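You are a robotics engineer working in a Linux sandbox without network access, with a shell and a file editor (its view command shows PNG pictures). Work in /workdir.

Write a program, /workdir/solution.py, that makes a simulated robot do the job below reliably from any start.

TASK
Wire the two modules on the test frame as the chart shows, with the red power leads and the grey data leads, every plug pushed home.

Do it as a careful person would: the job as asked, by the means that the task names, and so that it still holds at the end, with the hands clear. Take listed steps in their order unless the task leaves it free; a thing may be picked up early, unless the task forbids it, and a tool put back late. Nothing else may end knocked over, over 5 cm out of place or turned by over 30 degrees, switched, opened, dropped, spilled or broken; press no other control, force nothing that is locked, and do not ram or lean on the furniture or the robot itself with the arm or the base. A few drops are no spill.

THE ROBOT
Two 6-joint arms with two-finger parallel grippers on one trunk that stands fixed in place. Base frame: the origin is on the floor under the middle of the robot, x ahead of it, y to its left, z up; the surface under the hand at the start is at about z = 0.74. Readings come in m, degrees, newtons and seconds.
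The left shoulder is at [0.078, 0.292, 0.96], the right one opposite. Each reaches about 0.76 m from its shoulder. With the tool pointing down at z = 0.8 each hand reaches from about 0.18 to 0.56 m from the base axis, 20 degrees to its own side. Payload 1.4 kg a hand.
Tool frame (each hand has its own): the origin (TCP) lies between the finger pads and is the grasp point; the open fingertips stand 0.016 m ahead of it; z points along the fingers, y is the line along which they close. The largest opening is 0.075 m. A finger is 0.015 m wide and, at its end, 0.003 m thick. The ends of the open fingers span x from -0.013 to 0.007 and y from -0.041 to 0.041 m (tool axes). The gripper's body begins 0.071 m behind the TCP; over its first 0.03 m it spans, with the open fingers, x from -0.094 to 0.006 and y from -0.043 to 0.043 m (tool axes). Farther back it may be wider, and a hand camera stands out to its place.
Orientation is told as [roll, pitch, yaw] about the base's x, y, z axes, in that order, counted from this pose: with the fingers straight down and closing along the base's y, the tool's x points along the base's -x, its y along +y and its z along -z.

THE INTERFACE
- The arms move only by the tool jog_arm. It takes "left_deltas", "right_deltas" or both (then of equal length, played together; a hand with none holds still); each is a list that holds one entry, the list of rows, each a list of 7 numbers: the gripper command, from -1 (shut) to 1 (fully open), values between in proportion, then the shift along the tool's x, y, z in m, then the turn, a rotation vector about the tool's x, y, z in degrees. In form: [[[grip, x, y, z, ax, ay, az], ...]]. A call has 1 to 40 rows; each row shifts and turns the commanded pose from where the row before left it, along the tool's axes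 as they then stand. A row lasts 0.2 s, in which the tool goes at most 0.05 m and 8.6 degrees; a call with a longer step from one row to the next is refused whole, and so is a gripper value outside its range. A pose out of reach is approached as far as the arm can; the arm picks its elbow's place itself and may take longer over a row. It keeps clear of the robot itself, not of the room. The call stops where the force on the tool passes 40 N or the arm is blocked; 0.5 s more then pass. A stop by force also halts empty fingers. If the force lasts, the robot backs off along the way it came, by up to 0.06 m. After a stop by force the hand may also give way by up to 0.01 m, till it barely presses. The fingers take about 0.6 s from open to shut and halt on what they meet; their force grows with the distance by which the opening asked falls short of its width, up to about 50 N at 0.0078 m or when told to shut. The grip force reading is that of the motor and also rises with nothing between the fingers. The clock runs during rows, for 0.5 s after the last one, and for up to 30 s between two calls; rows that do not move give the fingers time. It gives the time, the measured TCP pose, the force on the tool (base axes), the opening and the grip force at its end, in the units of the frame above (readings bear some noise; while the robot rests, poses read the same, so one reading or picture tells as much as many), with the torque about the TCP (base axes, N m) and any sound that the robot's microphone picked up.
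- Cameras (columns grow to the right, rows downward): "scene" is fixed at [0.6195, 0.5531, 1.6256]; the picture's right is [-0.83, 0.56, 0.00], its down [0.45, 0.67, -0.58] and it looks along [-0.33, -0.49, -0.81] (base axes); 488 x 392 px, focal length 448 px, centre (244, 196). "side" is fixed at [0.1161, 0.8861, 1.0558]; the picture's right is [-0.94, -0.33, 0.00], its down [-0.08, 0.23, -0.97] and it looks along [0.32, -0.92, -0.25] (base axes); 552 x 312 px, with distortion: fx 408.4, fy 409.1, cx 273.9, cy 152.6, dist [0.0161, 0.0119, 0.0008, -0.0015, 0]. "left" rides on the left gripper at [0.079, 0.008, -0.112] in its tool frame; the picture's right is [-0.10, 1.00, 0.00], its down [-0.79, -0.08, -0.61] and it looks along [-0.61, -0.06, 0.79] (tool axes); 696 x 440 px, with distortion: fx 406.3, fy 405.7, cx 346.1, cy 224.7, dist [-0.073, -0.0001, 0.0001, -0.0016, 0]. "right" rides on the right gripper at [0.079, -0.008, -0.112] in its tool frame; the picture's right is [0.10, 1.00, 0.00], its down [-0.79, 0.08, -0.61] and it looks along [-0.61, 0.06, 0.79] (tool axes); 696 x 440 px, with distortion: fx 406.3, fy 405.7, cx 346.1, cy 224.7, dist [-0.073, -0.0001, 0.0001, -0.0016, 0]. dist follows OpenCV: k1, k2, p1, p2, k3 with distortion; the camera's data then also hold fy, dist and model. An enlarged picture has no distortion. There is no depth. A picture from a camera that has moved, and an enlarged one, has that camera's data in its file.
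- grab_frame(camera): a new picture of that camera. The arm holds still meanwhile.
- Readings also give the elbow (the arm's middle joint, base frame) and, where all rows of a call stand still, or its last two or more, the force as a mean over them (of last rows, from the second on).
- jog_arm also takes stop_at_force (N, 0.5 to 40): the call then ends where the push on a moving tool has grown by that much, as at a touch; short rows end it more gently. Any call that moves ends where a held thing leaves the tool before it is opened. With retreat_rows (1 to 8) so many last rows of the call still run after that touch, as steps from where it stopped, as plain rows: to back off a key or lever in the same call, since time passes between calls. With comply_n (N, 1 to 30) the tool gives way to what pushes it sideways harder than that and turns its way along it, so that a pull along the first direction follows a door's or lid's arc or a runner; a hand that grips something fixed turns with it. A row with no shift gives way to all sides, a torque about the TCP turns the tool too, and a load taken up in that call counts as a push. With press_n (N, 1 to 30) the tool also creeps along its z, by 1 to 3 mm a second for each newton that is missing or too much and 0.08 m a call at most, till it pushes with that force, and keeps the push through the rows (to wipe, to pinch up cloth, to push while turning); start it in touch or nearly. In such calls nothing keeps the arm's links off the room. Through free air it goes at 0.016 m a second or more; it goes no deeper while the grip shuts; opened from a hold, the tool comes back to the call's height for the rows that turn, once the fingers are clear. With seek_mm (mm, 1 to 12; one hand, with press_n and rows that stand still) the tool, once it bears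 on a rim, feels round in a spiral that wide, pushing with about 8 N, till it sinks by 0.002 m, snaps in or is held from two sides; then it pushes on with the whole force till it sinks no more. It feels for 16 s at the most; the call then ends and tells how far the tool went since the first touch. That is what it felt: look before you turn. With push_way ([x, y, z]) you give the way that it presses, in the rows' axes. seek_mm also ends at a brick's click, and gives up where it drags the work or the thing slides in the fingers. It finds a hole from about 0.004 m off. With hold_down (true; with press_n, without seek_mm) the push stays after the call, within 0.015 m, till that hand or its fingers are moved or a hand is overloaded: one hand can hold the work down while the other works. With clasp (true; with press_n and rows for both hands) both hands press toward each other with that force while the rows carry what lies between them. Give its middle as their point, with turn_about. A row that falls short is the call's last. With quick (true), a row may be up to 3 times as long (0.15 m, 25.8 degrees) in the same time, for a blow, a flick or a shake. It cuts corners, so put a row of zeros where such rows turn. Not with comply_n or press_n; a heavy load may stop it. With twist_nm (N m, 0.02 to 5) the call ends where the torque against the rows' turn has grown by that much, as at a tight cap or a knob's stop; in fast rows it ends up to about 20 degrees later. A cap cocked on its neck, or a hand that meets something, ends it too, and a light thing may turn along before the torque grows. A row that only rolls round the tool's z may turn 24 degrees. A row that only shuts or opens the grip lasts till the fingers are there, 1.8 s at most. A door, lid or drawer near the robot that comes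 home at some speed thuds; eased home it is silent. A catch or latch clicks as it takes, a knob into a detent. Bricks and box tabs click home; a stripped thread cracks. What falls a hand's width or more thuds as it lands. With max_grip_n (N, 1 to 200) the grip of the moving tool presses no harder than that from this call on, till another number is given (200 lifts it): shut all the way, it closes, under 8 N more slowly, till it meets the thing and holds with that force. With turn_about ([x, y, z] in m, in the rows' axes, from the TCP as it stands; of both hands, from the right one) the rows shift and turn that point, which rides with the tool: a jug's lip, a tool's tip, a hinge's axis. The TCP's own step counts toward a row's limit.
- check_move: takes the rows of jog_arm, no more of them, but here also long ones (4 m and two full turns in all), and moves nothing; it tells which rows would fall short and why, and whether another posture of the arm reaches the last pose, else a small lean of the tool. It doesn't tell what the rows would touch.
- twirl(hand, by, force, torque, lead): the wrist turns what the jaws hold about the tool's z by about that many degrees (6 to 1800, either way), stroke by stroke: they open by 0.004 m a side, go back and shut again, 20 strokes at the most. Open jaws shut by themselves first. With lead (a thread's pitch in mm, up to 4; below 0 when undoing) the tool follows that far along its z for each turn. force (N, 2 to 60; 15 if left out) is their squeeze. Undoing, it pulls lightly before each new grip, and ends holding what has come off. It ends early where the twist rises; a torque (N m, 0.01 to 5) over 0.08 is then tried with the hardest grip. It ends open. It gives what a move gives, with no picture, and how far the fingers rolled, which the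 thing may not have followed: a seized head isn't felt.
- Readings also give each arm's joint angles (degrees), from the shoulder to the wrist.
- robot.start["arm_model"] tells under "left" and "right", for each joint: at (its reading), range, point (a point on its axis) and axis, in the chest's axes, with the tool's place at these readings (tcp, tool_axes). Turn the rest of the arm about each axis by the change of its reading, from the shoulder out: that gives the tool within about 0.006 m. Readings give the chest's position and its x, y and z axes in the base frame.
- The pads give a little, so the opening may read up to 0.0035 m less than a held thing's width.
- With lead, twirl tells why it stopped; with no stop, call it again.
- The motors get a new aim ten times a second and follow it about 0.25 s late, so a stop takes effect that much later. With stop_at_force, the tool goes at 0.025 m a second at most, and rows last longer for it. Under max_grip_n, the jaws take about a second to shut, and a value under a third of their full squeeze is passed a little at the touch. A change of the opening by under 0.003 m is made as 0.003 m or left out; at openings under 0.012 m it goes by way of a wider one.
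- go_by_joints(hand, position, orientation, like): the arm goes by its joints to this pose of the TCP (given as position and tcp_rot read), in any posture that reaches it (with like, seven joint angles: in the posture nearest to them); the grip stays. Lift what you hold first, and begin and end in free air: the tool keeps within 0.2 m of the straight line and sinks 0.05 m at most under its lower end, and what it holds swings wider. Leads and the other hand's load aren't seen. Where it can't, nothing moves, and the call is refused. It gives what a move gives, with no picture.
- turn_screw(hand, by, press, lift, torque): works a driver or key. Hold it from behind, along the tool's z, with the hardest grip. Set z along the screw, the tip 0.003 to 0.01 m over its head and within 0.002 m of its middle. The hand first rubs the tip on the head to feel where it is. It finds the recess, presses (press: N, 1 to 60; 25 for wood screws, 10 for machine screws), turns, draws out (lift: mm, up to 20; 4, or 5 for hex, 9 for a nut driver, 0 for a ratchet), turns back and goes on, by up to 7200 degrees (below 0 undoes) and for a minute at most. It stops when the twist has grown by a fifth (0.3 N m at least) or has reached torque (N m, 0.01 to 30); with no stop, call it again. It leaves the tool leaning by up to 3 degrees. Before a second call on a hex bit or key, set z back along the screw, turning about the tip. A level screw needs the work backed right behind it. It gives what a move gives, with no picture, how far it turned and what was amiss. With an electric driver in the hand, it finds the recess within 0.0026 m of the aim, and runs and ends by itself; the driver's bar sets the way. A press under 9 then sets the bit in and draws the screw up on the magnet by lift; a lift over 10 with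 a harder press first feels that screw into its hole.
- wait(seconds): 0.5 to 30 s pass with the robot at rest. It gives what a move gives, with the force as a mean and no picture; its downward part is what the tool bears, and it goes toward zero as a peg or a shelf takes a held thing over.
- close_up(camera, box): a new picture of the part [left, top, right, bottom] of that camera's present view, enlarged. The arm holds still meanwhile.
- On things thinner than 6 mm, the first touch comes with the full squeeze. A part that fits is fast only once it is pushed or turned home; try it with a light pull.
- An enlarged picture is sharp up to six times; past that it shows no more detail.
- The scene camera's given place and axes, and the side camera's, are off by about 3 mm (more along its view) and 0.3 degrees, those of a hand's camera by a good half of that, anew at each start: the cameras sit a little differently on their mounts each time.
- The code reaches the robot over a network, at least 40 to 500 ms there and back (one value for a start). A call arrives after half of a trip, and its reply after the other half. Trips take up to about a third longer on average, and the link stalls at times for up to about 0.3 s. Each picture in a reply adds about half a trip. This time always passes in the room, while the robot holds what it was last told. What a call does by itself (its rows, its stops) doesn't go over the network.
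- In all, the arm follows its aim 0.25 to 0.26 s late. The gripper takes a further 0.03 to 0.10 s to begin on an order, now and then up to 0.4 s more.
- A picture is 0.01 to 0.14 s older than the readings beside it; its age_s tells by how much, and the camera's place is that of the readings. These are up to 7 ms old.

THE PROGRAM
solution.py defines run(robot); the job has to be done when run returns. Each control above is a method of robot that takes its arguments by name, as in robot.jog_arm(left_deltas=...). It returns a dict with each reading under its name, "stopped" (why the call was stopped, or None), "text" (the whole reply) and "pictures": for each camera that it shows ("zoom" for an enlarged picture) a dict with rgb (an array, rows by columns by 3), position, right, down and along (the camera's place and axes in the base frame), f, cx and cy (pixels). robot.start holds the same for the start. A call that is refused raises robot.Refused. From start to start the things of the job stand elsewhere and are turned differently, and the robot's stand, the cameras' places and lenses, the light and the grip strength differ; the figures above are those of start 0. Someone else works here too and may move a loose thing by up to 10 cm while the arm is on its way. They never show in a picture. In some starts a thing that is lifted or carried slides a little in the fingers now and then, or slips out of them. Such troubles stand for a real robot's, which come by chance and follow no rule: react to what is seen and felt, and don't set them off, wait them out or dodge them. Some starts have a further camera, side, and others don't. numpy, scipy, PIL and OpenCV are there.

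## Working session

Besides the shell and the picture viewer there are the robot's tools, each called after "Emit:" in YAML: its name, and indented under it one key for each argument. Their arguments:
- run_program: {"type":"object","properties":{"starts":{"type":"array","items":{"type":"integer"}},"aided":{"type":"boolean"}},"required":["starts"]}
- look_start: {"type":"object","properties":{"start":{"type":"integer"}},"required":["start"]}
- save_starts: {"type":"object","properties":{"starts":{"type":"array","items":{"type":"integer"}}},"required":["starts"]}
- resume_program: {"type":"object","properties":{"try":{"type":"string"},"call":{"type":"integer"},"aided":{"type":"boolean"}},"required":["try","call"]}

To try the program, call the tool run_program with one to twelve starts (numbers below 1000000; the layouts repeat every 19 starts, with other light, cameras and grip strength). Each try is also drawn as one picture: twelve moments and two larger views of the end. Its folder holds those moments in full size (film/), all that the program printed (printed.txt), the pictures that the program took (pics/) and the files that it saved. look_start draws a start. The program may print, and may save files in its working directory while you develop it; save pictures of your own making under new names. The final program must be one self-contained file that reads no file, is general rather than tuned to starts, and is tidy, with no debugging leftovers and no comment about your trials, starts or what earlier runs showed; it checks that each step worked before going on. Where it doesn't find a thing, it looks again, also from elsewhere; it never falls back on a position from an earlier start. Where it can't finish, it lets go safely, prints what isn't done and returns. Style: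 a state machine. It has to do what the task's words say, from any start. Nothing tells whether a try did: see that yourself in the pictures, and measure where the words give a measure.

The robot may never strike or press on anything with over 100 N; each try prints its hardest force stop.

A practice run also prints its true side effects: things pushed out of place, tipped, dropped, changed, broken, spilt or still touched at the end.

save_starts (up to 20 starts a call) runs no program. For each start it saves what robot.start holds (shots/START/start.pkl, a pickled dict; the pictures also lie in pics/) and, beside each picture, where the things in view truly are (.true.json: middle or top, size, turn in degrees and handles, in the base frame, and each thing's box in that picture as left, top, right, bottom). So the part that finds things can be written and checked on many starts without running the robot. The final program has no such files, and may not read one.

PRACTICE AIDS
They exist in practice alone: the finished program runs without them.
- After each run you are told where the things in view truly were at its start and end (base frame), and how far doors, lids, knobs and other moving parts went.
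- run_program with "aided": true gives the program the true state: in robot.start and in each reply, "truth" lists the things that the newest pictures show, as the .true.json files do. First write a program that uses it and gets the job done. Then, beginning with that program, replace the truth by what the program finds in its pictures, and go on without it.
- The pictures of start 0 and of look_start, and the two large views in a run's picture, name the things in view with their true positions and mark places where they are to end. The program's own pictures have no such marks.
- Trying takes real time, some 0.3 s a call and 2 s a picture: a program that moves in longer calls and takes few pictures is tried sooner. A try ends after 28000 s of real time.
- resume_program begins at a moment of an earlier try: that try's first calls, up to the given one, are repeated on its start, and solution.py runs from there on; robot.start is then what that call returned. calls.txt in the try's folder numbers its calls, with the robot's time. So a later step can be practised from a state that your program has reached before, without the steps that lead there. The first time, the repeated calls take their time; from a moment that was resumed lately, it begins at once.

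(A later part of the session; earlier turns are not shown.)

```bash
cd /workdir; cat src/90_job.py; cat w/b w/build.sh w/spy.py w/dev.py
```

```text
# ---------------------------------------------------------------- the job

# The chart's leads in the order of work, each with a free socket in which a plug can wait for the other hand.
WIRING = [("green OUT", "blue IN", "X"), ("C", "green 5 V", "B"), ("blue 5 V", "A", "B"), ("Y", "green IN", "X")]
OWN_HAND = {"power": "left", "data": "right"}
PIVOT_GRIP = 4
NOSE_TIP = shift(0, 0, 20 * MM)
MOST_SETBACKS = 12
CALIBRATION_POSES = [((0, 0, 0), (-0.05, 0.04, 0.22)), ((0, 20, 0), (-0.04, 0.1, 0.12)),
                     ((0, -45, 0), (-0.02, 0.08, 0.12)), ((0, -45, 0), (0, -0.06, 0.12)),
                     ((0, 10, -40), (-0.02, 0.1, 0.16)), ((0, 0, 30), (-0.02, -0.05, 0.15))]
SURVEY_PLACES = [(-0.05, 0.27), (-0.165, 0.23), (0.03, 0.3), (-0.15, 0.08), (-0.11, 0.38)]


class Setback(Exception):
    """A step didn't work."""


class Job:
    """The state machine. Each state is a method that gives the next one."""

    def __init__(self, robot):
        self.rig = Rig(robot)
        self.frame = self.arm = self.shape = self.held = None
        self.leads = list(WIRING)
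        self.seated, self.used, self.loose, self.spare_lead, self.awkward = [], [], [], [], []
        self.setbacks = self.slides = self.pivots = self.presented = 0

    def run(self):
        state = self.locate
        while state:
            try:
                state = state()
            except (Setback, self.rig.robot.Refused) as setback:
                print("Setback:", setback)
                self.setbacks += 1
                state = self.recover if self.frame is not None and self.setbacks <= MOST_SETBACKS else None

    # ---- helpers

    @property
    def kind(self):
        return SOCKETS[self.leads[0][0]][0]

    @property
    def terrain(self):
        return Terrain(self.frame, self.seated, self.loose)

    @property
    def nose(self):
        return place_of(self.held @ NOSE_TIP)

    def check(self, stopped):
        if stopped:
            raise Setback(stopped)

    def check_hold(self):
        if abs(self.arm.opening + 1 * MM - self.shape.width) > 2.5 * MM:
            raise Setback("the plug isn't held by its faces")

    def travel(self, goal, clearance, stride=0.03):
        """Takes the hand to a pose, passing over everything by the clearance."""
        arm, terrain = self.arm, self.terrain
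        points = hand_points(round(arm.opening, 3))[::3]
        if self.held is not None:
            points = np.vstack([points, apply(self.held, self.shape.corners)])
        start = arm.tool
        lowest = max(start[2, 3], goal[2, 3])
        for level in lowest + np.arange(0, max(TABLE_Z + 0.26 - lowest, 0.001), 0.012):
            ends = [shift(0, 0, level - end[2, 3]) @ end for end in (start, goal)]
            if all(terrain.clearance(apply(between(*ends, part), points) - Z * clearance) > 2 * MM
                   for part in np.linspace(0, 1, 11)):
                break
        self.check(self.rig.sweep(arm, *ends, goal, stride=stride))

    def take_over(self, arm):
        """Makes this the working arm, with the other one out of its way."""
        if self.arm is not arm:
            self.travel(resting_pose(self.arm, self.frame[1, 3]), 0.12, 0.04)
            self.arm = arm

    def sight_frame(self):
        """Refits the arm's errors with a look at the test frame; gives the view, and whether the frame showed well."""
        view = self.rig.look(self.arm)
        fit = fit_frame(view, self.frame, self.arm.doubt(self.frame))
        seen = fit is not None and fit.support > 0.6 and fit.amount > 20
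        if seen:
            self.arm.learn(view, fit, self.frame)
            view.pose = self.arm.camera
        return view, seen

    def look_at_held(self):
        return self.rig.look(self.arm, cube(apply(self.arm.tool @ self.held, Z * 2 * MM), 27))

    def sight_held(self, *tools):
        """Refits the held plug's pose from here and from these poses, whose backgrounds blend away."""
        self.check_hold()
        arm, views = self.arm, [self.look_at_held()]
        for tool in tools:
            self.check(self.rig.move(arm, tool))
            views.append(self.look_at_held())
        view = views[-1]
        view.rgb = (np.max if self.kind == "data" else np.min)([each.rgb for each in views], axis=0)
        fit = fit_held(view, self.shape, arm.tool, self.held, range(-15, 16, 5), 4)
        if fit.support < 0.8:
            fit = max(fit, fit_held(view, self.shape, arm.tool, self.held, range(-40, 61, 5), 9), key=merit)
        if fit.support < 0.6:
            raise Setback("the plug in the hand can't be made out")
        self.held = inverse(arm.tool) @ fit.pose

    def sight_miss(self):
        """The step from where the nose's tip is at home to where it is."""
        view, plug = self.look_at_held(), self.arm.tool @ self.held
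        for hull in self.shape.hulls:
            view.block(apply(plug, hull), 8)
        fit = fit_frame(view, self.frame, self.arm.doubt(self.frame))
        frame = fit.pose if fit is not None and fit.support > 0.4 else self.frame
        return step_between(seat(frame, self.socket, self.yaw) @ NOSE_TIP, plug @ NOSE_TIP)

    def find_plugs(self, count):
        """Looks over the table from one place after another till it has found so many loose plugs."""
        shape, plugs = SHAPES[self.kind, False], []
        own = self.rig.arms[OWN_HAND[self.kind]]
        for arm, (x, y) in itertools.product((own, self.rig.other(own)), SURVEY_PLACES):
            tool = pose(tool_axes(0, 0, 0), np.maximum(apply(self.frame, (x, y * SIDE[arm.hand], 0.25)), (0.2, -1, 0)))
            if arm.eased(arm.aim(tool)[0], arm.rest)[2] < 0:
                continue
            self.take_over(arm)
            arm.grip = -1.0
            self.travel(tool, 0.12, 0.04)
            spots = plug_spots(self.sight_frame()[0], self.kind, self.frame, Terrain(self.frame, self.seated))
            for spot in spots[:count + 1]:
                if all(np.linalg.norm(spot - place_of(plug)) > 16 * MM for plug in plugs):
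                    view = self.rig.look(arm, cube(spot, 26))
                    fit = fit_lying(view, shape, spot, ALL_HEADINGS, (0,), (0, 45, 90, 135))
                    if (fit is not None and fit.support > 0.7 and fit.amount > 45
                            and all(gap(fit.pose, plug)[0] > 12 * MM for plug in plugs)):
                        plugs.append(fit.pose)
                if len(plugs) == count:
                    return plugs
        return plugs

    def best_seat(self, arm, socket, edgewise):
        """The least lean at which the arm reaches the socket, and the hand's yaw for it."""
        yaws = (-90 * SIDE[arm.hand], 90 * SIDE[arm.hand]) if edgewise else (0,)
        return min(((least_lean(arm, seat(self.frame, socket, yaw)), yaw) for yaw in yaws), key=lambda way: way[0])

    def loosen(self, force):
        self.rig.jog(self.arm, [STILL] * 5, max_grip_n=force)

    # ---- states

    def locate(self):
        """Finds the test frame with the scene camera, or else with a hand's camera."""
        rig = self.rig
        for self.arm in rig.arms.values():
            self.check(rig.sweep(self.arm, resting_pose(self.arm, 0), stride=0.04))
        view = View(rig.picture("scene"))
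        rough = find_frame(view)
        if rough is not None:
            view = View(rig.picture("scene", view.box_round(apply(rough, box_corners(-70, 140, -180, 180, 0, 40)))))
            fit = fit_frame(view, rough, spread((0.3, 0.3, 2), (8, 8, 2)))
            if fit is not None and fit.support > 0.75:
                self.frame = levelled(fit.pose, view.eye)
                return self.calibrate
        for place in ((0.32, -0.02, 0.99), (0.28, -0.1, 0.97), (0.38, -0.05, 0.97), (0.3, 0.06, 0.97)):
            self.arm.grip = -1.0
            self.check(rig.sweep(self.arm, pose(tool_axes(0, 0, 0), place), stride=0.04))
            view = rig.look(self.arm)
            rough = find_frame(view)
            fit = None if rough is None else fit_frame(view, rough, spread(3, (8, 8, 15)))
            if fit is not None and fit.support > 0.75:
                self.frame = levelled(fit.pose, view.eye)
                return self.calibrate
        raise Setback("the test frame isn't to be seen")

    def calibrate(self):
        """Learns how each arm's readings differ from the truth."""
        rig = self.rig
        for arm in rig.arms.values():
            self.take_over(arm)
            if arm.opening < 0.07:
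                rig.set_opening(arm, 0.075)
            view = rig.look(arm, apply(arm.tool, box_corners(-20, 10, -62, 62, -20, 20)), blocking=False)
            arm.mount = inverse(fit_fingers(view, arm).pose) @ arm.camera
            arm.grip, side = -1.0, SIDE[arm.hand]
            for (roll, pitch, yaw), (x, y, z) in CALIBRATION_POSES:
                self.travel(self.frame @ pose(tool_axes(roll, pitch, yaw * side), (x, y * side, z)), 0.02, 0.04)
                self.sight_frame()
        return self.choose

    def choose(self):
        """Decides what to do next for the lead in work."""
        if not self.leads:
            return self.finish
        self.missing = [socket for socket in self.leads[0][:2] if socket not in self.used]
        if not self.missing:
            self.leads, self.used = self.leads[1:], []
            return self.choose
        self.slides = self.pivots = self.presented = 0
        return self.unplug if len(self.used) == 2 else self.survey

    def survey(self):
        """Finds the loose plugs of the lead's kind, and picks the one to take."""
        count = 2 * sum(SOCKETS[lead[0]][0] == self.kind for lead in self.leads) - len(self.used)
        self.loose = []
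        plugs = self.find_plugs(count)
        if len(plugs) < count:
            raise Setback(f"found only {len(plugs)} of {count} loose {self.kind} plugs")
        ways = [gap(plug, seat(self.frame, self.missing[0], 0))[0] for plug in plugs]
        tried = [sum(gap(plug, other)[0] < 10 * MM for other in self.awkward) for plug in plugs]
        pick = odd_one(plugs, self.spare_lead) if count == 3 else int(np.argmin(np.add(ways, tried)))
        self.plug, self.loose = plugs.pop(pick), plugs
        if count == 4:
            self.spare_lead = [plug for k, plug in enumerate(plugs) if k != mate_of(self.plug, plugs)]
        self.awkward.append(self.plug)
        self.take_over(self.rig.arms["left" if self.plug[1, 3] > -0.08 * SIDE[OWN_HAND[self.kind]] else "right"])
        return self.inspect

    def inspect(self):
        """Takes a close look at the plug and plans the grasp."""
        arm, terrain, shape = self.arm, self.terrain, SHAPES[self.kind, False]
        place, heading = place_of(self.plug), attitude(self.plug)[0]
        tool = viewpoint(arm, terrain, place, np.clip(wrapped(heading - np.pi), -60 * DEG, 60 * DEG))
        if tool is None:
            raise Setback("no view of the plug")
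        arm.grip = 1.0
        self.travel(tool, 0.05)
        view = self.rig.look(arm, cube(place, 32))
        fit = fit_lying(view, shape, place, heading + np.arange(-24, 25, 12) * DEG)
        if fit is not None and fit.support < 0.8:
            fit = max(fit, fit_lying(view, shape, place, ALL_HEADINGS) or fit, key=merit)
        if fit is None or fit.support < 0.6:
            raise Setback("the plug isn't where it was seen")
        self.plug = fit.pose
        self.grasp = plan_grasp(arm, terrain, self.plug, self.kind)
        return self.take if self.grasp else self.slide

    def slide(self):
        """Slides a hemmed-in plug out into the open under the shut fingertips."""
        rig, arm = self.rig, self.arm
        self.slides += 1
        tether = [place_of(seat(self.frame, socket, 0)) for socket in self.used]
        plan = plan_slide(arm, self.terrain, self.plug, self.kind, tether) if self.slides <= 3 else None
        if plan is None:
            raise Setback("no clear grasp of the plug")
        tool, way = plan
        arm.grip = -1.0
        self.travel(shift(0, 0, 0.012) @ tool, 0.01, 0.02)
        self.check(rig.move(arm, shift(0, 0, 0.004) @ tool, stride=0.004))
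        self.check(rig.move(arm, tool, stride=0.004))
        down = (arm.tool[:3, :3].T @ -Z).tolist()
        self.check(rig.jog(arm, [STILL] * 3, press_n=3, push_way=down))
        start = place_of(arm.tool)
        for _ in range(3):
            rest = (start + way - place_of(arm.tool)) * (1, 1, 0)
            if np.linalg.norm(rest) > 6 * MM:
                self.check(rig.move(arm, pose(place=rest) @ arm.tool, stride=0.005, press_n=3, push_way=down))
        self.plug = pose(place=(place_of(arm.tool) - start) * (1, 1, 0)) @ self.plug
        self.check(rig.move(arm, shift(0, 0, 0.02) @ arm.tool, stride=0.005))
        return self.inspect

    def take(self):
        """Looks again from just above, closes the fingers on the plug and lifts it."""
        rig, arm, grasp = self.rig, self.arm, self.grasp
        arm.grip = float(grasp.opening / 0.0375 - 1)
        self.travel(shift(0, 0, 0.022) @ grasp.tool, 0.005, 0.02)
        view = rig.look(arm, cube(place_of(self.plug), 26))
        tries = [self.plug @ pose(turn(X * angle * DEG)) for angle in (-4, 0, 4)]
        fit = fit_plug(view, SHAPES[self.kind, False], tries, 6, level_spread(self.plug, 3, 5, 5, 0.5), self.plug)
        if fit is None or fit.support < 0.55:
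            raise Setback("the plug isn't where it was seen")
        grasp = plan_grasp(arm, self.terrain, fit.pose, self.kind)
        if grasp is None or grasp.shape is not self.grasp.shape:
            grasp = Grasp(fit.pose, self.kind, self.grasp.quarter, self.grasp.lean, self.grasp.depth)
        self.grasp = grasp
        self.check(rig.move(arm, shift(0, 0, 0.016) @ grasp.tool, shift(0, 0, 0.003) @ grasp.tool, stride=0.006))
        rig.move(arm, grasp.tool, stride=0.003, stop_at_force=10)
        rig.set_opening(arm, 0, max_grip_n=200)
        self.shape = grasp.shape
        self.check_hold()
        self.held = inverse(arm.tool) @ grasp.plug
        self.check(rig.move(arm, shift(0, 0, 0.025) @ arm.tool))
        self.sight_held()
        return self.assign

    def assign(self):
        """Picks the socket for the plug in the hand."""
        first, _, spare = self.leads[0]
        far_in = not self.used and abs(SOCKETS[first][1][1]) < 60
        for self.socket in ([] if far_in else self.missing) + [spare] * (spare not in self.used):
            self.least_lean, self.yaw = self.best_seat(self.arm, self.socket, self.shape.edgewise)
            if self.least_lean <= 32 * DEG:
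                break
        return self.pivot

    def pivot(self):
        """Turns the lightly held plug in the fingers, by its nose against the side of a box."""
        rig, arm = self.rig, self.arm
        self.pivots += 1
        plan = plan_pivot(arm, self.terrain, self.frame, self.shape, self.held, self.least_lean)
        if plan is None or self.pivots > 3:
            raise Setback("the plug can't be turned in the hand")
        free, resting, turned = plan
        self.travel(shift(0, 0, 0.04) @ free[0], 0.012, 0.02)
        self.check_hold()
        self.sight_frame()
        self.check(rig.move(arm, shift(0, 0, 0.006) @ free[0], stride=0.006))
        self.loosen(PIVOT_GRIP)
        self.check(rig.move(arm, free[0], stride=0.003))
        arm.command = arm.reading
        for tool in free[1:] + [tool @ shift(3 * MM, 0, -0.5 * MM) for tool in resting + resting[-1:]]:
            self.check(rig.move(arm, tool, stride=0.003, swing=2 * DEG))
        away = 0.003 * self.frame[:3, 0]
        self.check(rig.follow(arm, [arm.command, pose(place=away) @ arm.reading], 0.01, 5 * DEG))
        self.loosen(200)
        self.held = turned
        self.check(rig.move(arm, pose(place=away + 0.004 * Z) @ arm.tool, pose(place=away + 0.045 * Z) @ arm.tool))
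        return self.present

    def present(self):
        """Brings the plug over its socket, and checks how it stands in the fingers."""
        self.presented += 1
        if self.presented > 4:
            raise Setback("the plug doesn't go in")
        self.check_hold()
        tool = seat(self.frame, self.socket, self.yaw) @ inverse(self.held)
        back = unit(tool[:3, 0] * (1, 1, 0))
        hovers = [pose(place=(back * away + Z * up) * MM) @ tool for away, up in ((10, 40), (22, 20), (0, 26))]
        self.travel(hovers[0], 0.012, 0.02)
        self.sight_frame()
        self.sight_held(*hovers[1:])
        return self.pivot if lean_of(self.held) > max(self.least_lean + 12 * DEG, 42 * DEG) else self.insert

    def insert(self):
        """Sets the nose into the hole by sight and pushes the plug home."""
        rig, arm, rims = self.rig, self.arm, []
        home = seat(self.frame, self.socket, self.yaw) @ NOSE_TIP
        trim = np.zeros(6)
        for _ in range(4):
            spot = np.r_[0, 0, 0, likeliest_hole(rims), 0]
            for _ in range(3):
                for height in (15, 10):
                    tip = shift(0, 0, height * MM) @ home @ from_step(spot + trim)
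                    self.check(rig.move(arm, tip @ inverse(self.held @ NOSE_TIP), stride=0.003))
                miss = self.sight_miss() - spot
                trim -= 0.5 * miss * (1, 1, 1, 1, 1, 0)
                if np.abs(miss[3:5]).max() < 0.8 * MM:
                    break
            rig.heard = ""
            for force in (30, 38):
                rig.press(arm, self.nose, -miss[5] - 4 * MM, force)
                miss = self.sight_miss()
                if "snap" in rig.heard:
                    return self.release
                if miss[5] < -6.8 * MM:
                    break
            rims.append(miss[3:])
            self.check(rig.move(arm, shift(0, 0, 0.006) @ arm.tool, stride=0.003))
            if abs(miss[5] + 7.5 * MM) > 3 * MM:
                break
        return self.present

    def release(self):
        """Lets go of the seated plug and draws back from it."""
        rig, arm = self.rig, self.arm
        self.seated.append(self.socket)
        self.used.append(self.socket)
        self.held = None
        rig.set_opening(arm, self.shape.width + 16 * MM)
        back = unit(arm.tool[:3, 0] * (1, 1, 0))
        self.check(rig.move(arm, pose(place=0.01 * (back + Z)) @ arm.tool, pose(place=0.035 * (back + Z)) @ arm.tool))
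        return self.choose

    def unplug(self):
        """Takes the waiting plug from the free socket, with the hand that best reaches its own socket."""
        rig, spare, self.socket, self.yaw = self.rig, self.leads[0][2], self.missing[0], 0
        leans = {hand: max(self.best_seat(arm, socket, False)[0] for socket in (spare, self.socket))
                 for hand, arm in rig.arms.items()}
        arm = rig.arms[min(leans, key=leans.get)]
        self.take_over(arm)
        self.least_lean, self.shape = leans[arm.hand], SHAPES[self.kind, False]
        held, where = upright_grip(max(self.least_lean + 3 * DEG, 20 * DEG)), seat(self.frame, spare, 0)
        tool = where @ inverse(held)
        arm.grip = float((self.shape.width + 16 * MM) / 0.0375 - 1)
        self.travel(shift(-0.03, 0, 0.012) @ tool, 0.06)
        self.sight_frame()
        self.check(rig.move(arm, shift(0, 0, 0.002) @ tool, stride=0.006))
        self.check(rig.move(arm, tool))
        rig.set_opening(arm, 0, max_grip_n=200)
        self.check_hold()
        held, rig.heard = inverse(arm.tool) @ where, ""
        rig.move(arm, shift(0, 0, 0.03) @ arm.tool, stride=0.003)
        if "pop" not in rig.heard:
            raise Setback("the plug doesn't come out")
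        self.held = held
        self.seated.remove(spare)
        self.used.remove(spare)
        return self.present

    def recover(self):
        """Gets the hand clear after a setback."""
        rig, arm = self.rig, self.arm
        self.loosen(200)
        if self.held is not None and arm.opening > 8 * MM:
            rig.move(arm, shift(0, 0, 0.03) @ arm.tool)
            return self.lay_down
        self.held = None
        if arm.opening > 3 * MM:
            rig.set_opening(arm, arm.opening + 12 * MM)
        rig.move(arm, shift(0, 0, max(0.0, min(0.05, 0.95 - arm.tool[2, 3]))) @ arm.tool)
        return self.choose

    def lay_down(self):
        """Lays the plug in the hand on a free part of the table, its nose toward the robot."""
        rig, arm = self.rig, self.arm
        tool = free_place(arm, self.terrain, self.frame, self.shape, self.held, self.used, self.loose)
        self.travel(shift(0, 0, 0.01) @ tool, 0.03)
        rig.move(arm, tool, stride=0.003, stop_at_force=8)
        self.held = None
        rig.set_opening(arm, arm.opening + 16 * MM)
        self.check(rig.move(arm, shift(-0.02, 0, 0.05) @ arm.tool))
        return self.choose

    def finish(self):
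        self.travel(resting_pose(self.arm, self.frame[1, 3]), 0.12, 0.04)
        print("All leads are plugged in.")


def run(robot):
    Job(robot).run()

#!/bin/bash
# b [run call] : builds the development version, resumed from a saved state if given (run = '043')
cd /workdir; w/build.sh w/spy.py w/dev.py $EXTRA
if [ -n "$1" ]; then echo "RESUME=('$1',$2)" >> solution.py; fi
#!/bin/bash
# build.sh [experiment.py] : concatenates the sources (plus an experiment) into solution.py
cd /workdir; cat src/[0-9]*.py > w/lib.py; cat w/lib.py $@ > solution.py; python3 -m pyflakes solution.py 2>/dev/null; python3 -c "import ast;ast.parse(open('/workdir/solution.py').read())"

import pickle as _pk
np.set_printoptions(precision=1,suppress=True,linewidth=200)
cv2.setNumThreads(1)
LIMIT=800
def _small(rep):
    if not isinstance(rep,dict) or not rep.get('pictures'): return rep
    return {**rep,'pictures':{k:{**p,'rgb':cv2.imencode('.jpg',np.asarray(p['rgb'],np.uint8),[1,96,cv2.IMWRITE_JPEG_SAMPLING_FACTOR,cv2.IMWRITE_JPEG_SAMPLING_FACTOR_444])[1]} for k,p in rep['pictures'].items()}}
class Spy:
    def __init__(s,robot):
        s.r=robot;s.start=robot.start;s.Refused=robot.Refused;s.f=open('spy.pkl','wb');_pk.dump(_small(s.start),s.f);s.n=0;s.last={};s.truth=[]
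    def __getattr__(s,name):
        def call(**k):
            s.n+=1;s.made=s.__dict__.get('made',0)+1
            if s.made>LIMIT: raise SystemError('call limit')
            try: rep=getattr(s.r,name)(**k)
            except s.Refused as e:
                _pk.dump((name,k,str(e)),s.f);s.f.flush();raise
            if rep.get('pictures'): s.truth=rep.get('truth') or []
            _pk.dump((name,k,_small(rep)),s.f);s.f.flush();s.last=rep;return rep
        return call
_N=[0]
def dots(v,*fs,name=None,gain=None,text=''):
    gain=gain or min(3,150/max(20,np.percentile(v.rgb,70)))
    im=np.clip(v.rgb[:,:,::-1]*gain*(1-.25*v.blocked[...,None]),0,255).astype(np.uint8).copy()
    for f in fs:
      if f is not None and f.amount:
        for p,a in zip(v.project(apply(f.pose,f.points[:,:3])),f.agrees): cv2.circle(im,tuple(map(int,np.clip((p-.5)*8,-9e4,9e4))),9,(0,255,0) if a else (0,0,255),-1,cv2.LINE_AA,3)
    cv2.putText(im,f'{name} {text}',(5,im.shape[0]-10),0,.6,(0,255,255),2)
    if name: cv2.imwrite(f'v{name}.jpg',im)
    return im
def sv(step): return step*np.r_[[1/DEG]*3,[1e3]*3]

# ---- development wrappers
import time as _t, sys as _sys, traceback as _tb
_LOG=open('log.txt','w');_SUM=open('sum.txt','w');_J=[None]
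def _n(): return _J[0].rig.robot.n
def log(*a): print('[%d]'%_n(),*a,file=_LOG,flush=True)
def note(s): print(s,end=' ',file=_SUM,flush=True)
def _wrap(name,after):
    f=globals()[name]
    def g(*a,**k):
        t=_t.process_time();r=f(*a,**k);after(r,_t.process_time()-t,*a,**k);return r
    globals()[name]=g
def _fr(p): return apply(inverse(_J[0].frame),p)*1e3
def _near(p):
    T=[t for t in _J[0].rig.robot.truth if 'plug' in t['name']]
    if not T: return ''
    t=min(T,key=lambda t:np.linalg.norm(np.array(t['centre'])-p));d=(np.array(t['centre'])-p)*1e3
    return 'true %s%s yaw %.0f tilt %.0f'%(t['name'][0],d,wrapped((t['yaw']-90)*DEG)/DEG,t.get('tilt',0)) if np.linalg.norm(d)<40 else 'FALSE'
def _a_frame(f,t,v,F,d):
    if f is None: log('  frame none');dots(v,name='%03d'%_n());return
    log('  frame',sv(step_between(F,f.pose)),'%.2f %d %.1fs'%(f.support,f.amount,t));dots(v,f,name='%03d'%_n(),text='frame %.2f'%f.support)
def _a_plug(f,t,v,shape,C,*a,**k):
    if f is None: log('  plug none');dots(v,name='%03d'%_n());return
    log('  plug',_fr(f.pose[:3,3]),np.array(attitude(f.pose))/DEG,'%.2f %d %.1fs'%(f.support,f.amount,t),_near(f.pose[:3,3]));dots(v,f,name='%03d'%_n(),text='plug %.2f'%f.support)
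def _a_held(f,t,v,shape,tool,*a):
    if f is not None:
        H=inverse(tool)@f.pose;log('  held lean %.1f'%(lean_of(H)/DEG),H[:3,3]*1e3,'open %.1f'%(_J[0].arm.opening*1e3))
        dots(v,f,name='%03d'%_n(),text='held %.2f lean %.0f'%(f.support,lean_of(H)/DEG))
def _a_grasp(g,t,*a): len(a)>4 or log('  grasp',g and (g.quarter,g.lean,g.depth,round(g.roll/DEG)),'%.1fs'%t)
def _a_spots(r,t,v,*a):
    log('  spots',_fr(r)[:,:2].round().astype(int).tolist() if len(r) else [],'%.1fs'%t)
_wrap('fit_frame',_a_frame);_wrap('fit_plug',_a_plug);_wrap('fit_held',_a_held);_wrap('plan_grasp',_a_grasp);_wrap('plug_spots',_a_spots)
_wrap('plan_slide',lambda r,t,*a:log('  slide',r and (r[1]*1e3,Rotation.from_matrix(r[0][:3,:3]@np.diag([-1,1,-1.])).as_euler('xyz',degrees=True)),'%.1fs'%t))
_wrap('fit_fingers',lambda f,t,v,arm:(log('  fingers',sv(step_between(arm.camera@inverse(arm.given_mount),f.pose)),'%.2f'%f.support),dots(v,f,name='%03d'%_n())))
def _method(cls,name,before=None,after=None):
    f=getattr(cls,name)
    def g(s,*a,**k):
        if before: before(s,*a,**k)
        try: r=f(s,*a,**k)
        except (Setback,s.rig.robot.Refused if cls is Job else Setback) as e:
            if name in STATES and e is not s.__dict__.get('_e'): s._e=e;log('SETBACK',e);note('!!%d:%s!!'%(_n(),str(e)[:70]));s._fails=getattr(s,'_fails',0)+1;_snapshot(s)
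            raise
        if after: after(s,r,*a,**k)
        return r
    g.__name__=name;setattr(cls,name,g)
STATES=[n for n in list(Job.__dict__)[list(Job.__dict__).index('locate'):] if not n.startswith('_')]
SKIP=3
def _enter(name):
    def f(s):
        log(name,s.arm and s.arm.hand,getattr(s,'socket',''))
        if name=='choose' and s.leads and getattr(s,'_fails',0)>=SKIP: s.leads,s.used,s._fails=s.leads[1:],[],0;note('SKIP')
        if name=='choose' and len(s.used)==2: s._fails=0
        if name in('survey','unplug'): note('\n%d %s'%(_n(),name[0].upper()))
        elif name in('pivot','present','lay_down','finish','slide','lay_out'): note('%s%d'%({'pivot':'pv','present':'pr'}.get(name,name),_n()))
        elif name=='release': note('OK:%s'%s.socket)
        if name not in('locate','assign','take','release'):
            d={k:v for k,v in s.__dict__.items() if k not in('rig','locate','_e')};_pk.dump((name,_plain(d),_plain(s.rig.arms)),open('state%d.pkl'%_n(),'wb'))
    return f
def _plain(o):
    if isinstance(o,Arm): return('Arm',o.hand,o.__dict__)
    if isinstance(o,Shape): return('Shape',o.kind,o.edgewise)
    if isinstance(o,Grasp): return None
    if isinstance(o,dict): return{k:_plain(v) for k,v in o.items()}
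    return o
for _k in STATES: _method(Job,_k,_enter(_k))
def _a_miss(s,r): log('  miss',sv(r),s.arm.force)
_method(Job,'sight_miss',after=_a_miss)
_method(Job,'sight_held',after=lambda s,r,*a:note('H%.0f(%.0f,%.0f)'%(lean_of(s.held)/DEG,s.held[0,3]*1e3,s.held[2,3]*1e3)))
_method(Job,'inspect',after=lambda s,r:note('%s(%.0f,%.0f,h%.0f,t%.0f,r%.0f)q%dl%d'%(s.kind[0],*_fr(s.plug[:3,3])[:2],wrapped(attitude(s.plug)[0]-np.pi)/DEG,attitude(s.plug)[1]/DEG,attitude(s.plug)[2]/DEG,*((s.grasp.quarter,s.grasp.lean) if s.grasp else (9,99)))))
_method(Job,'survey',after=lambda s,r:(log('  pick',_fr(s.plug[:3,3]),'others',[_fr(p[:3,3])[:2].round().tolist() for p in s.loose]),_snapshot(s) if SNAP else 0))
_method(Rig,'press',after=lambda s,r,arm,p,w,f:note('p%d%s'%(f,'*' if 'snap' in s.heard else '')))
def _a_jog(s,r,arm,steps,**k):
    h=s.robot.last.get('heard')
    if r or h or np.abs(arm.force).max()>10: log('  jog',k or '',arm.force,'%.1f'%(arm.opening*1e3),h or '',(r or '')[:150])
    if h and h!='snap': note('<%s>'%h)
_method(Rig,'jog',after=_a_jog)
SNAP=True
def _snapshot(s,r=None):
    if s.frame is None: return
    v=View(s.rig.robot.start['pictures']['scene']);v=View(s.rig.picture('scene',v.box_round(apply(s.frame,box_corners(-120,200,-330,330,0,60)))));dots(v,name='%03ds'%_n())
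RESUME=None
def run(robot):
    try:
        if RESUME is None: j=_J[0]=Job(Spy(robot));j.run()
        else:
            import os;k=os.getcwd().split('_start')[1].split('/')[0];name,n=RESUME;n=n[int(k)] if isinstance(n,dict) else n
            folder='/workdir/runs/%s_start%s/'%(name,k)
            name,d,arms=_pk.load(open(folder+'state%d.pkl'%n,'rb'));j=_J[0]=Job.__new__(Job);r=j.rig=Rig.__new__(Rig);r.robot=Spy(robot);r.robot.n=n;r.heard='';r.arms={}
            r.robot.start=_pk.load(open(folder+'spy.pkl','rb'))
            for p in r.robot.start['pictures'].values(): p['rgb']=cv2.imdecode(p['rgb'],1)
            r.robot.f=open('spy.pkl','wb');_pk.dump(_small(r.robot.start),r.robot.f)
            for h in HANDS: a=r.arms[h]=Arm.__new__(Arm);a.__dict__=arms[h][2]
            for k,v in d.items(): setattr(j,k,r.arms[v[1]] if isinstance(v,tuple) and v[:1]==('Arm',) else SHAPES[v[1:]] if isinstance(v,tuple) and v[:1]==('Shape',) else v)
            j._fails=0;j.locate=getattr(j,globals().get('BEGIN') or name);j.run()
    except SystemError as e: note('LIMIT');_J[0].rig.robot.made=-9
    except Exception: log(_tb.format_exc());note('CRASH');print(_tb.format_exc()[-600:])
    note('END%d'%_n());_J[0].rig.robot.made=-9;_snapshot(_J[0])
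```

```bash
cd /workdir; w/s 045; cat w/s; cat w/j.py; ls runs | tail -15
```

```text
== 045_start0 
32 S d(17,-223,h-9,t1,r0)q0l25 H67(7,16) pv52 pr69 H18(-6,17) p30* OK:green OUT 
90 S d(11,-265,h-8,t1,r-0)q0l30 H66(4,15) pv109 pr126 H20(-5,17) p30* OK:X 
144 U <pop> pr151 H22(-6,13) p30* OK:blue IN 
166 S p(-97,172,h-26,t2,r0)q0l10 H86(9,13) pv186 pr206 H25(-8,25) p30* OK:B 
221 S p(-39,197,h-40,t-1,r0)q9l99 slide233 p(-62,186,h-26,t-0,r1)q9l99 slide242 p(-78,170,h-14,t4,r8)q0l0 H99(11,11) pv259 pr280 H6(-3,21) p30* OK:C 
295 U <pop> pr302 <pop> H27(-5,11) p30* OK:green 5 V 
320 S p(-73,308,h4,t2,r0)q0l35 H64(3,22) pv339 pr355 H17(-6,24) p30* OK:blue 5 V 
376 S p(39,232,h-26,t-3,r18)q0l10 H74(7,17) pv389 pr407 H11(-5,23) p30* OK:A 
422 S d(-124,-193,h26,t2,r-0)q0l20 H78(7,15) pv441 pr459 H30(-9,19) p30* OK:Y 
474 S d(-63,-213,h49,t2,r0)q0l5 H87(12,12) pv487 pr507 H21(-1,18) p30 p30 p30* OK:green IN finish548 END549 
== 045_start11 
32 S d(-7,-205,h13,t1,r-0)q0l15 H79(8,13) pv48 pr67 H11(-4,17) p30* OK:green OUT 
88 S d(23,-233,h12,t4,r0)q0l20 H70(7,17) pv103 pr120 H24(-8,19) p30 p38 pr136 H23(-9,21) p30 p38 pr152 H20(-7,19) p30 p38 p30* OK:X 
188 U <pop> pr195 H21(-6,15) p30* OK:blue IN 
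216 S p(-117,216,h-29,t-3,r0)q0l10 H84(7,15) pv234 pr253 H14(-5,22) p30* OK:B 
271 S p(-50,222,h-34,t-1,r0)q0l5 H85(10,13) pv290 pr310 H5(-2,19) p30* OK:C 
328 U <pop> pr335 H20(-4,8) p30 pr352 H19(-3,8) p30 pr372 H21(-7,14) p30* OK:green 5 V 
387 S p(-97,314,h-36,t-3,r0)q0l30 H60(5,20) pv404 <thud> !!405:stopped in row 6 (left hand): the held thing left the tool; the comman!! 
408 S p(-72,348,h-36,t-3,r0)q0l30 H54(4,17) pv424 pr440 H20(-5,19) p30* OK:blue 5 V 
458 S p(42,183,h-18,t4,r90)q9l99 slide464 !!474:the plug isn't where it was seen!! 
478 S p(41,186,h-19,t5,r95)q3l-15 H109(13,7) pv491 pr515 H12(-8,17) p30* OK:A 
530 S d(-25,-314,h37,t2,r0)q0l35 H64(4,16) pv545 pr562 H15(-5,18) p30* OK:Y 
583 S d(21,-299,h56,t2,r0)q0l25 H64(3,14) pv596 pr613 H19(-5,18) LIMIT END621 
== 045_start13 
32 S d(82,-208,h-6,t2,r0)q0l5 H88(9,11) pv48 pr68 H16(-5,17) p30* OK:green OUT 
83 S d(22,-257,h18,t2,r-0)q0l15 H78(9,14) pv98 pr117 H15(-6,19) p30* OK:X 
135 U <pop> pr142 H19(-3,14) p30 p30* OK:blue IN 
167 S p(-128,189,h8,t-3,r0)q0l10 H79(8,14) pv188 pr207 H9(-4,22) p30* OK:B 
225 S p(-36,200,h-22,t10,r179)q2l5 H87(8,12) pv240 pr260 H7(-3,19) p30* OK:C 
278 U <pop> pr285 H18(-4,9) p30 pr305 H21(-6,12) p30* OK:green 5 V 
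323 S p(-16,364,h-37,t-2,r0)q0l30 H58(3,18) pv338 pr353 H14(-5,22) p30* OK:blue 5 V 
374 S p(78,255,h-42,t0,r0)q0l5 H83(8,14) pv393 pr413 H10(-5,22) p30* OK:A 
431 S d(-2,-281,h31,t6,r0)q9l99 slide439 d(11,-268,h23,t2,r-2)q0l20 H79(8,13) pv455 pr474 H14(-6,19) p30 p38 p30* OK:Y 
507 S d(65,-295,h86,t5,r-0)q0l35 H102(-8,19) pv520 pr536 H47(-14,18) pv543 pr556 H41(-14,15) p30 p38 p30 p38 p30 p38 p30 LIMIT END621 
== 045_start15 
35 S d(-107,-180,h28,t2,r0)q0l15 H76(7,17) pv56 pr74 H27(-8,19) p30* OK:green OUT 
92 S d(-12,-184,h48,t6,r-180)q9l99 slide100 d(-2,-204,h55,t5,r0)q0l0 H93(11,11) pv116 pr137 H16(-6,19) p30 p38 p30 p38 p30 p38 p30* OK:X 
194 U <pop> pr201 H20(-5,12) p30* OK:blue IN 
216 S p(-42,219,h-26,t-3,r0)q0l5 H85(8,13) pv235 pr255 H11(-5,21) p30* OK:B 
270 S p(-25,258,h-26,t-2,r0)q0l15 H70(6,16) pv287 pr304 H7(-3,19) p30 p30* OK:C 
335 U <pop> pr342 H29(-4,11) p30 p30 p30 p30* OK:green 5 V 
393 S p(-118,191,h7,t-3,r0)q0l10 H80(9,15) pv410 pr429 H18(-6,24) p30 p38* OK:blue 5 V 
452 S p(6,183,h-27,t-1,r0)q9l99 slide458 p(22,199,h-33,t-3,r0)q0l-10 H100(10,10) pv474 pr495 H11(-5,22) p30* OK:A 
510 S d(-20,-308,h16,t2,r-0)q0l30 H67(6,18) pv525 pr542 H14(-6,19) p30* OK:Y 
563 S d(12,-297,h52,t7,r1)q0l30 H56(7,16) pv576 pr590 H26(1,20) p30* OK:green IN finish605 END606 
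== 045_start16 
32 S d(-99,-199,h-5,t2,r-0)q0l20 H72(8,15) pv53 pr71 H18(-6,16) p30* OK:green OUT 
86 S d(26,-210,h1,t6,r0)q0l25 H77(9,15) pv101 pr120 H24(-6,19) p30* OK:blue IN 
141 S p(-117,119,h21,t-3,r-0)q0l5 H82(9,11) pv164 pr184 H12(-4,20) p30* OK:B 
205 S p(-67,175,h-13,t-1,r10)q9l99 slide226 !!234:the plug isn't where it was seen!! 
238 S p(-74,173,h-10,t-1,r28)q9l99 slide248 !!256:the plug isn't where it was seen!! 
260 S p(-75,173,h-10,t-1,r28)q9l99 slide270 !!278:the plug isn't where it was seen!! SKIP 
282 S p(-126,289,h-22,t-3,r0)q0l30 H56(5,18) pv299 pr314 H21(-5,23) p30* OK:blue 5 V 
332 S p(40,225,h-23,t-3,r17)q0l10 H94(9,12) pv345 pr366 H9(-4,22) p30* OK:A 
381 S d(-54,-343,h-0,t1,r0)q0l35 H66(5,19) pv396 pr413 H21(-5,17) p30* OK:Y 
428 S d(-0,-306,h50,t2,r0)q0l25 H65(5,16) pv441 pr458 H21(-6,18) p30* OK:green IN finish479 END480 
== 045_start18 
35 S d(-95,-169,h2,t1,r-0)q0l5 H80(9,12) pv54 pr73 H13(-4,17) p30* OK:green OUT 
94 S d(25,-190,h0,t3,r-0)q9l99 slide102 d(18,-218,h4,t2,r-0)q0l10 H80(8,13) pv118 pr137 H16(-6,18) p30* OK:X 
155 U <pop> pr162 H34(-4,15) p30* OK:blue IN 
180 S p(-99,127,h7,t-3,r0)q0l-5 H95(12,11) pv200 pr221 H19(-6,25) p30* OK:B 
242 S p(-65,179,h-18,t-1,r3)q9l99 slide250 p(-94,161,h2,t-1,r8)q0l0 H89(9,12) pv266 pr286 H8(-5,25) p30* OK:C 
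304 U <pop> pr311 H2(-6,11) p30 pr330 H-7(3,9) p30 p38 pr352 H22(11,5) p30 p38 pr369 H29(12,7) p30 p38 pr386 !!386:the plug doesn't go in!! lay_down389 
393 S p(-108,-77,h-74,t-2,r150)q2l-5 H95(13,13) pv413 pr434 H27(-7,18) p30* OK:green 5 V 
449 S p(-19,368,h-14,t-3,r0)q0l25 H60(5,17) pv464 pr479 H20(-5,23) p30* OK:blue 5 V 
494 S p(66,259,h-39,t0,r1)q0l5 H79(9,14) pv507 pr526 H8(-4,23) p30* OK:A 
544 S d(-23,-355,h1,t3,r-0)q0l25 H65(6,15) pv559 pr576 H21(-7,19) p30 p38* OK:Y 
599 S d(21,-310,h59,t3,r0)q0l30 H66(4,15) pv612 LIMIT END621 
== 045_start2 
32 S d(65,-324,h28,t2,r0)q0l30 H65(5,16) pv50 pr67 H27(-8,18) p30* OK:green OUT 
88 S d(82,-337,h49,t1,r-0)q0l30 H68(7,17) pv106 pr121 H33(-4,22) p30 p30* OK:blue IN 
155 S p(51,243,h-10,t-3,r-0)q0l15 H70(7,16) pv172 pr189 H17(-4,20) p30* OK:B 
210 S p(45,268,h-66,t10,r0)q0l30 H66(6,16) pv225 pr242 H10(-4,20) p30* OK:C 
260 U <pop> pr267 H22(-7,15) p30* OK:green 5 V 
282 S p(-15,345,h-18,t-3,r-0)q0l30 H55(5,17) pv297 pr313 H12(-4,20) p30* OK:blue 5 V 
334 S p(71,250,h-39,t2,r7)q0l15 H80(9,14) pv347 pr366 H10(-5,23) p30* OK:A 
387 S d(-133,-187,h25,t1,r0)q0l20 H76(9,14) pv404 pr423 H14(-5,17) p30* OK:Y 
441 S d(-55,-209,h25,t0,r0)q0l-10 H100(10,10) pv454 pr476 H14(-4,16) p30 p30 p38* OK:green IN finish512 END513 
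== 045_start5 
32 S d(-108,-204,h-8,t5,r180)q2l35 H64(6,18) pv66 pr83 H15(-5,17) p30* OK:green OUT 
101 S d(24,-213,h1,t2,r0)q0l15 H74(7,16) pv121 pr137 H44(-4,21) pv144 pr156 H27(-5,21) p30* OK:blue IN 
174 S p(-112,184,h-0,t5,r-2)q0l15 H77(7,16) pv195 pr213 H19(-4,20) p30 p30* OK:B 
241 S p(-33,199,h-26,t11,r2)q0l10 H80(8,13) pv256 pr275 H7(-2,19) p30 p38* OK:C 
295 U <pop> pr302 H21(-4,8) p30 pr315 H22(-6,11) p30* OK:green 5 V 
333 S p(17,321,h-32,t-3,r-0)q0l30 H60(4,20) pv348 pr363 H15(-3,19) p30* OK:blue 5 V 
384 S p(81,258,h-43,t-1,r-0)q0l5 H82(8,14) pv402 pr422 H13(-5,23) p30* OK:A 
440 S d(-111,-333,h-19,t1,r-0)q0l35 H60(5,18) pv460 pr476 H15(-5,18) p30* OK:Y 
497 S d(-24,-286,h40,t2,r0)q0l25 H65(6,17) pv510 pr527 H24(-7,18) p30 p30* OK:green IN finish552 END553 
== 045_start6 
34 S d(73,-202,h-8,t1,r1)q0l5 H85(9,12) pv50 pr70 H13(-5,18) p30* OK:green OUT 
91 S d(59,-237,h22,t2,r-0)q0l10 H86(8,11) pv106 pr126 H16(-6,17) p30 p38 p30 p38 p30* OK:X 
171 U <pop> pr178 H34(-8,13) p30* OK:blue IN 
193 S p(-114,203,h5,t2,r-0)q0l15 H71(7,16) pv214 pr231 H13(-5,23) p30* OK:B 
249 S p(-31,210,h-27,t10,r0)q0l15 H76(8,15) pv264 pr283 H5(-2,18) p30 p38* OK:C 
303 U <pop> pr310 H18(-3,8) p30 pr324 H19(-5,11) p30* OK:green 5 V 
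345 S p(48,330,h23,t-3,r0)q0l10 H74(9,14) pv360 pr378 H15(-2,22) p30* OK:blue 5 V 
399 S p(81,250,h-41,t3,r0)q0l5 H79(9,13) pv419 pr438 H5(-3,20) p30* OK:A 
453 S d(3,-311,h11,t2,r-0)q0l25 H65(7,15) pv468 pr485 H11(-4,17) p30* OK:Y 
500 S d(24,-301,h58,t2,r0)q0l25 H65(5,16) pv513 pr530 H15(-5,18) p30 p30 p30* OK:green IN finish565 END566 
== 045_start8 
32 S !!90:found only 2 of 4 loose data plugs!! 
93 S !!152:found only 3 of 4 loose data plugs!! 
155 S !!213:found only 3 of 4 loose data plugs!! SKIP 
216 S p(-121,175,h13,t1,r-0)q0l10 H80(9,14) pv251 pr270 H14(-6,22) p30* OK:B 
288 S p(-30,193,h-27,t15,r0)q0l0 H95(10,10) pv303 pr324 H-4(-0,13) p30 p38 pr346 H62(6,5) pv353 pr370 H8(-1,8) p30 pr386 H8(-2,9) p30* OK:C 
407 U <pop> pr414 H18(-2,10) p30 p30 p30* OK:green 5 V 
452 S !!453:stopped in row 6 (right hand): the force on the tool passed its limit !! 
457 S p(-42,337,h33,t-3,r-0)q0l20 H71(7,18) pv472 pr489 H9(-5,22) p30* OK:blue 5 V 
510 S p(56,233,h-31,t-2,r10)q0l15 H70(7,15) pv523 pr540 H11(-4,21) p30* OK:A 
558 S d(8,-283,h-26,t-2,r-0)q0l30 H58(4,19) pv573 pr588 H20(-6,18) p30* OK:Y 
606 S d(-1,-285,h46,t7,r1)q0l35 H54(4,18) pv619 LIMIT END621 
#!/bin/bash
cd /workdir; for d in runs/$1_start*; do echo "== ${d#runs/} $(cat $d/sum.txt)"; done
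import sys;sys.path.insert(0,'/workdir/w')
from t16 import *
run,a,b=sys.argv[1],int(sys.argv[2]),int(sys.argv[3])
import glob
ns=sorted(int(f.split('state')[1][:-4]) for f in glob.glob('/workdir/runs/%s/state*.pkl'%run));n0=max(n for n in ns if n<=a);_,d,A=load(run,n0);F=d['frame']
st,L=read(run,False);off=int(sys.argv[4]) if len(sys.argv)>4 else 0
for i in range(a,b+1):
    n,k,r=L[i-1-off]
    if n=='jog_arm' and isinstance(r,dict):
        h='left' if 'left_deltas' in k else 'right';arm=A[h];arm.update(r);T=inverse(F)@arm.tool
        print(i,h[0],len(k[h+'_deltas'][0]),T[:3,3]*1e3,rpy(T),'F',arm.force,'%.1f'%(arm.opening*1e3),'elb %.0f'%(arm.joints[2]/DEG),r.get('heard',''),(r['stopped'] or '')[:60])
043_start13
043_start15
043_start5
044_start4
044_start7
045_start0
045_start11
045_start13
045_start15
045_start16
045_start18
045_start2
045_start5
045_start6
045_start8
```

```bash
cd /workdir; ls runs/045_start0/ | head -300 | tr '\n' ' '; cat w/mont.py
```

```text
calls.txt film film.png log.txt pics printed.txt solution.py spy.pkl state100.pkl state109.pkl state126.pkl state133.pkl state144.pkl state151.pkl state158.pkl state166.pkl state177.pkl state186.pkl state206.pkl state213.pkl state221.pkl state231.pkl state233.pkl state240.pkl state242.pkl state250.pkl state259.pkl state280.pkl state287.pkl state295.pkl state302.pkl state309.pkl state32.pkl state320.pkl state330.pkl state339.pkl state355.pkl state362.pkl state376.pkl state380.pkl state389.pkl state4.pkl state407.pkl state414.pkl state422.pkl state43.pkl state432.pkl state441.pkl state459.pkl state466.pkl state474.pkl state478.pkl state487.pkl state507.pkl state514.pkl state52.pkl state548.pkl state69.pkl state76.pkl state90.pkl sum.txt v004.jpg v006.jpg v008.jpg v010.jpg v012.jpg v014.jpg v016.jpg v018.jpg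 v020.jpg v022.jpg v024.jpg v026.jpg v028.jpg v030.jpg v032.jpg v034.jpg v035.jpg v036.jpg v037.jpg v038.jpg v040.jpg v041.jpg v042.jpg v043s.jpg v045.jpg v047.jpg v052.jpg v054.jpg v071.jpg v076.jpg v079.jpg v082.jpg v085.jpg v088.jpg v092.jpg v093.jpg v094.jpg v095.jpg v097.jpg v098.jpg v099.jpg v100s.jpg v102.jpg v104.jpg v109.jpg v111.jpg v128.jpg v133.jpg v136.jpg v139.jpg v142.jpg v147.jpg v153.jpg v158.jpg v161.jpg v164.jpg v168.jpg v169.jpg v170.jpg v171.jpg v173.jpg v174.jpg v175.jpg v176.jpg v177s.jpg v179.jpg v181.jpg v186.jpg v188.jpg v208.jpg v213.jpg v216.jpg v219.jpg v223.jpg v224.jpg v225.jpg v226.jpg v228.jpg v229.jpg v230.jpg v231s.jpg v233.jpg v242.jpg v252.jpg v254.jpg v259.jpg v261.jpg v282.jpg v287.jpg v290.jpg v293.jpg v298.jpg v304.jpg v309.jpg v312.jpg v315.jpg v318.jpg v323.jpg v324.jpg v325.jpg v327.jpg v328.jpg v329.jpg v330s.jpg v332.jpg v334.jpg v339.jpg v341.jpg v357.jpg v362.jpg v365.jpg v368.jpg v371.jpg v374.jpg v378.jpg v379.jpg v380s.jpg v382.jpg v384.jpg v389.jpg v391.jpg v409.jpg v414.jpg v417.jpg v420.jpg v425.jpg v426.jpg v427.jpg v429.jpg v430.jpg v431.jpg v432s.jpg v434.jpg v436.jpg v441.jpg v443.jpg v461.jpg v466.jpg v469.jpg v472.jpg v476.jpg v477.jpg v478s.jpg v480.jpg v482.jpg v487.jpg v489.jpg v509.jpg v514.jpg v517.jpg v520.jpg v523.jpg v526.jpg v530.jpg v533.jpg v536.jpg v539.jpg v543.jpg v546.jpg v550s.jpg import sys, cv2, numpy as np
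def mont(ims, cols, scale=1.0):
    h=max(i.shape[0] for i in ims); w=max(i.shape[1] for i in ims)
    rows=(len(ims)+cols-1)//cols
    out=np.zeros((rows*h,cols*w,3),np.uint8)
    for k,i in enumerate(ims):
        r,c=divmod(k,cols); out[r*h:r*h+i.shape[0],c*w:c*w+i.shape[1]]=i
    if scale!=1: out=cv2.resize(out,None,fx=scale,fy=scale,interpolation=cv2.INTER_AREA if scale<1 else cv2.INTER_CUBIC)
    return out
if __name__=='__main__':
    out=sys.argv[1]; cols=int(sys.argv[2]); sc=float(sys.argv[3])
    ims=[]
    for f in sys.argv[4:]:
        i=cv2.imread(f); cv2.putText(i,f[-28:],(5,15),0,0.45,(0,255,255),1); ims.append(i)
    cv2.imwrite(out,mont(ims,cols,sc))
```

```bash
cd /workdir; R=runs/045_start0; python3 w/mont.py w/a.png 3 0.8 $R/v231s.jpg $R/v290.jpg $R/v298.jpg $R/v304.jpg $R/v309.jpg $R/v330s.jpg && python3 w/j.py 045_start0 286 320
```

```text
286 l 3 [-13.4  27.8  93.7] [ -0.2 -20.3   0.2] F [-3.1  1.7  0.3] 19.0 elb 107  
288 l 3 [-3.7 27.1 87. ] [-0.4 -5.8  0.2] F [-3.9  3.1  0.1] 19.0 elb 90  
289 l 2 [-3.7 26.5 84.1] [-0.4 -6.  -0.1] F [ 0.  -0.6  1.4] 19.0 elb 90  
291 l 10 [-5.2 29.3 67.7] [ 0.6 -5.4 -0.1] F [-2.2  0.4 27.8] 19.0 elb 91 snap 
292 l 2 [-4.2 27.5 71.6] [ 0.1 -5.6 -0.2] F [ 2.6 -0.2  8.9] 19.0 elb 91  
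294 l 3 [-5.3 28.7 68.7] [ 0.6 -5.5 -0.3] F [-0.1  0.5  2.6] 36.0 elb 91  
295 l 6 [-38.8  30.  100.6] [ 0.5 -5.3 -0.4] F [ 2.1 -2.4  0.5] 36.0 elb 97  
296 l 16 [-150.7  312.3  283.9] [ 1.6 -4.1  0.4] F [2.2 0.7 1.5] 36.0 elb 105  
297 r 26 [-36.1  76.3  76.5] [  0.1 -25.1   0.1] F [-2.3 -2.9  1.6] 36.0 elb 66  
299 r 6 [-8.5 74.5 64.1] [  0.4 -24.9  -0.3] F [-0.4 -2.2  0.9] 36.0 elb 61  
300 r 1 [-7.2 76.4 61.6] [  0.  -24.7  -0.2] F [-3.  -4.5  0.9] 36.0 elb 59  
301 r 3 [-7.4 74.8 61.2] [ -0.4 -24.9   0. ] F [1.8 3.4 1.1] 19.2 elb 60  
302 r 11 [-8.4 75.7 89.9] [  0.  -24.5  -0.3] F [-0.9 -1.7 -1.7] 19.2 elb 56 pop 
303 r 13 [ 60.4 -36.   97.4] [ 12.  -18.5  -3.4] F [-5.8 18.1 -3.4] 19.0 elb 81  
306 r 6 [ 69.7 -58.5  83.1] [  8.3 -23.8  -2.1] F [-2.3 12.  -0.4] 19.2 elb 88 pop 
308 r 3 [  95.2 -102.6   86.4] [ -7.7 -26.8   2.9] F [-5.2 -3.4 -0.2] 19.2 elb 81  
310 r 9 [ 90.6 -84.1  70.3] [ -0.8 -26.7   0.9] F [-4.9 -2.7  0.1] 19.2 elb 84  
311 r 2 [ 92.9 -83.2  67.3] [ -0.8 -26.7   0.8] F [-2.9 -2.8  0.2] 19.2 elb 84  
313 r 2 [ 92.1 -82.4  69.7] [  0.2 -26.7   0.8] F [ 2.8  1.2 -1.5] 19.2 elb 85  
314 r 2 [ 91.  -82.8  67.2] [ -0.1 -26.9   1. ] F [1.7 0.6 0.2] 19.2 elb 85  
316 r 10 [ 84.1 -85.3  47. ] [ -0.8 -25.3   1.7] F [ 0.4 -0.4 25. ] 19.2 elb 87 snap 
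317 r 4 [ 90.7 -83.1  54. ] [ -0.2 -26.9   1.1] F [-6.4 -3.1  7.5] 19.2 elb 86  
319 r 3 [ 88.7 -83.1  52.3] [ -0.3 -26.6   1.4] F [1.8 1.1 5.7] 36.0 elb 87  
320 r 6 [ 51.  -85.   81.4] [ -0.6 -25.6   1.7] F [2.9 1.5 0.3] 36.0 elb 94  
```

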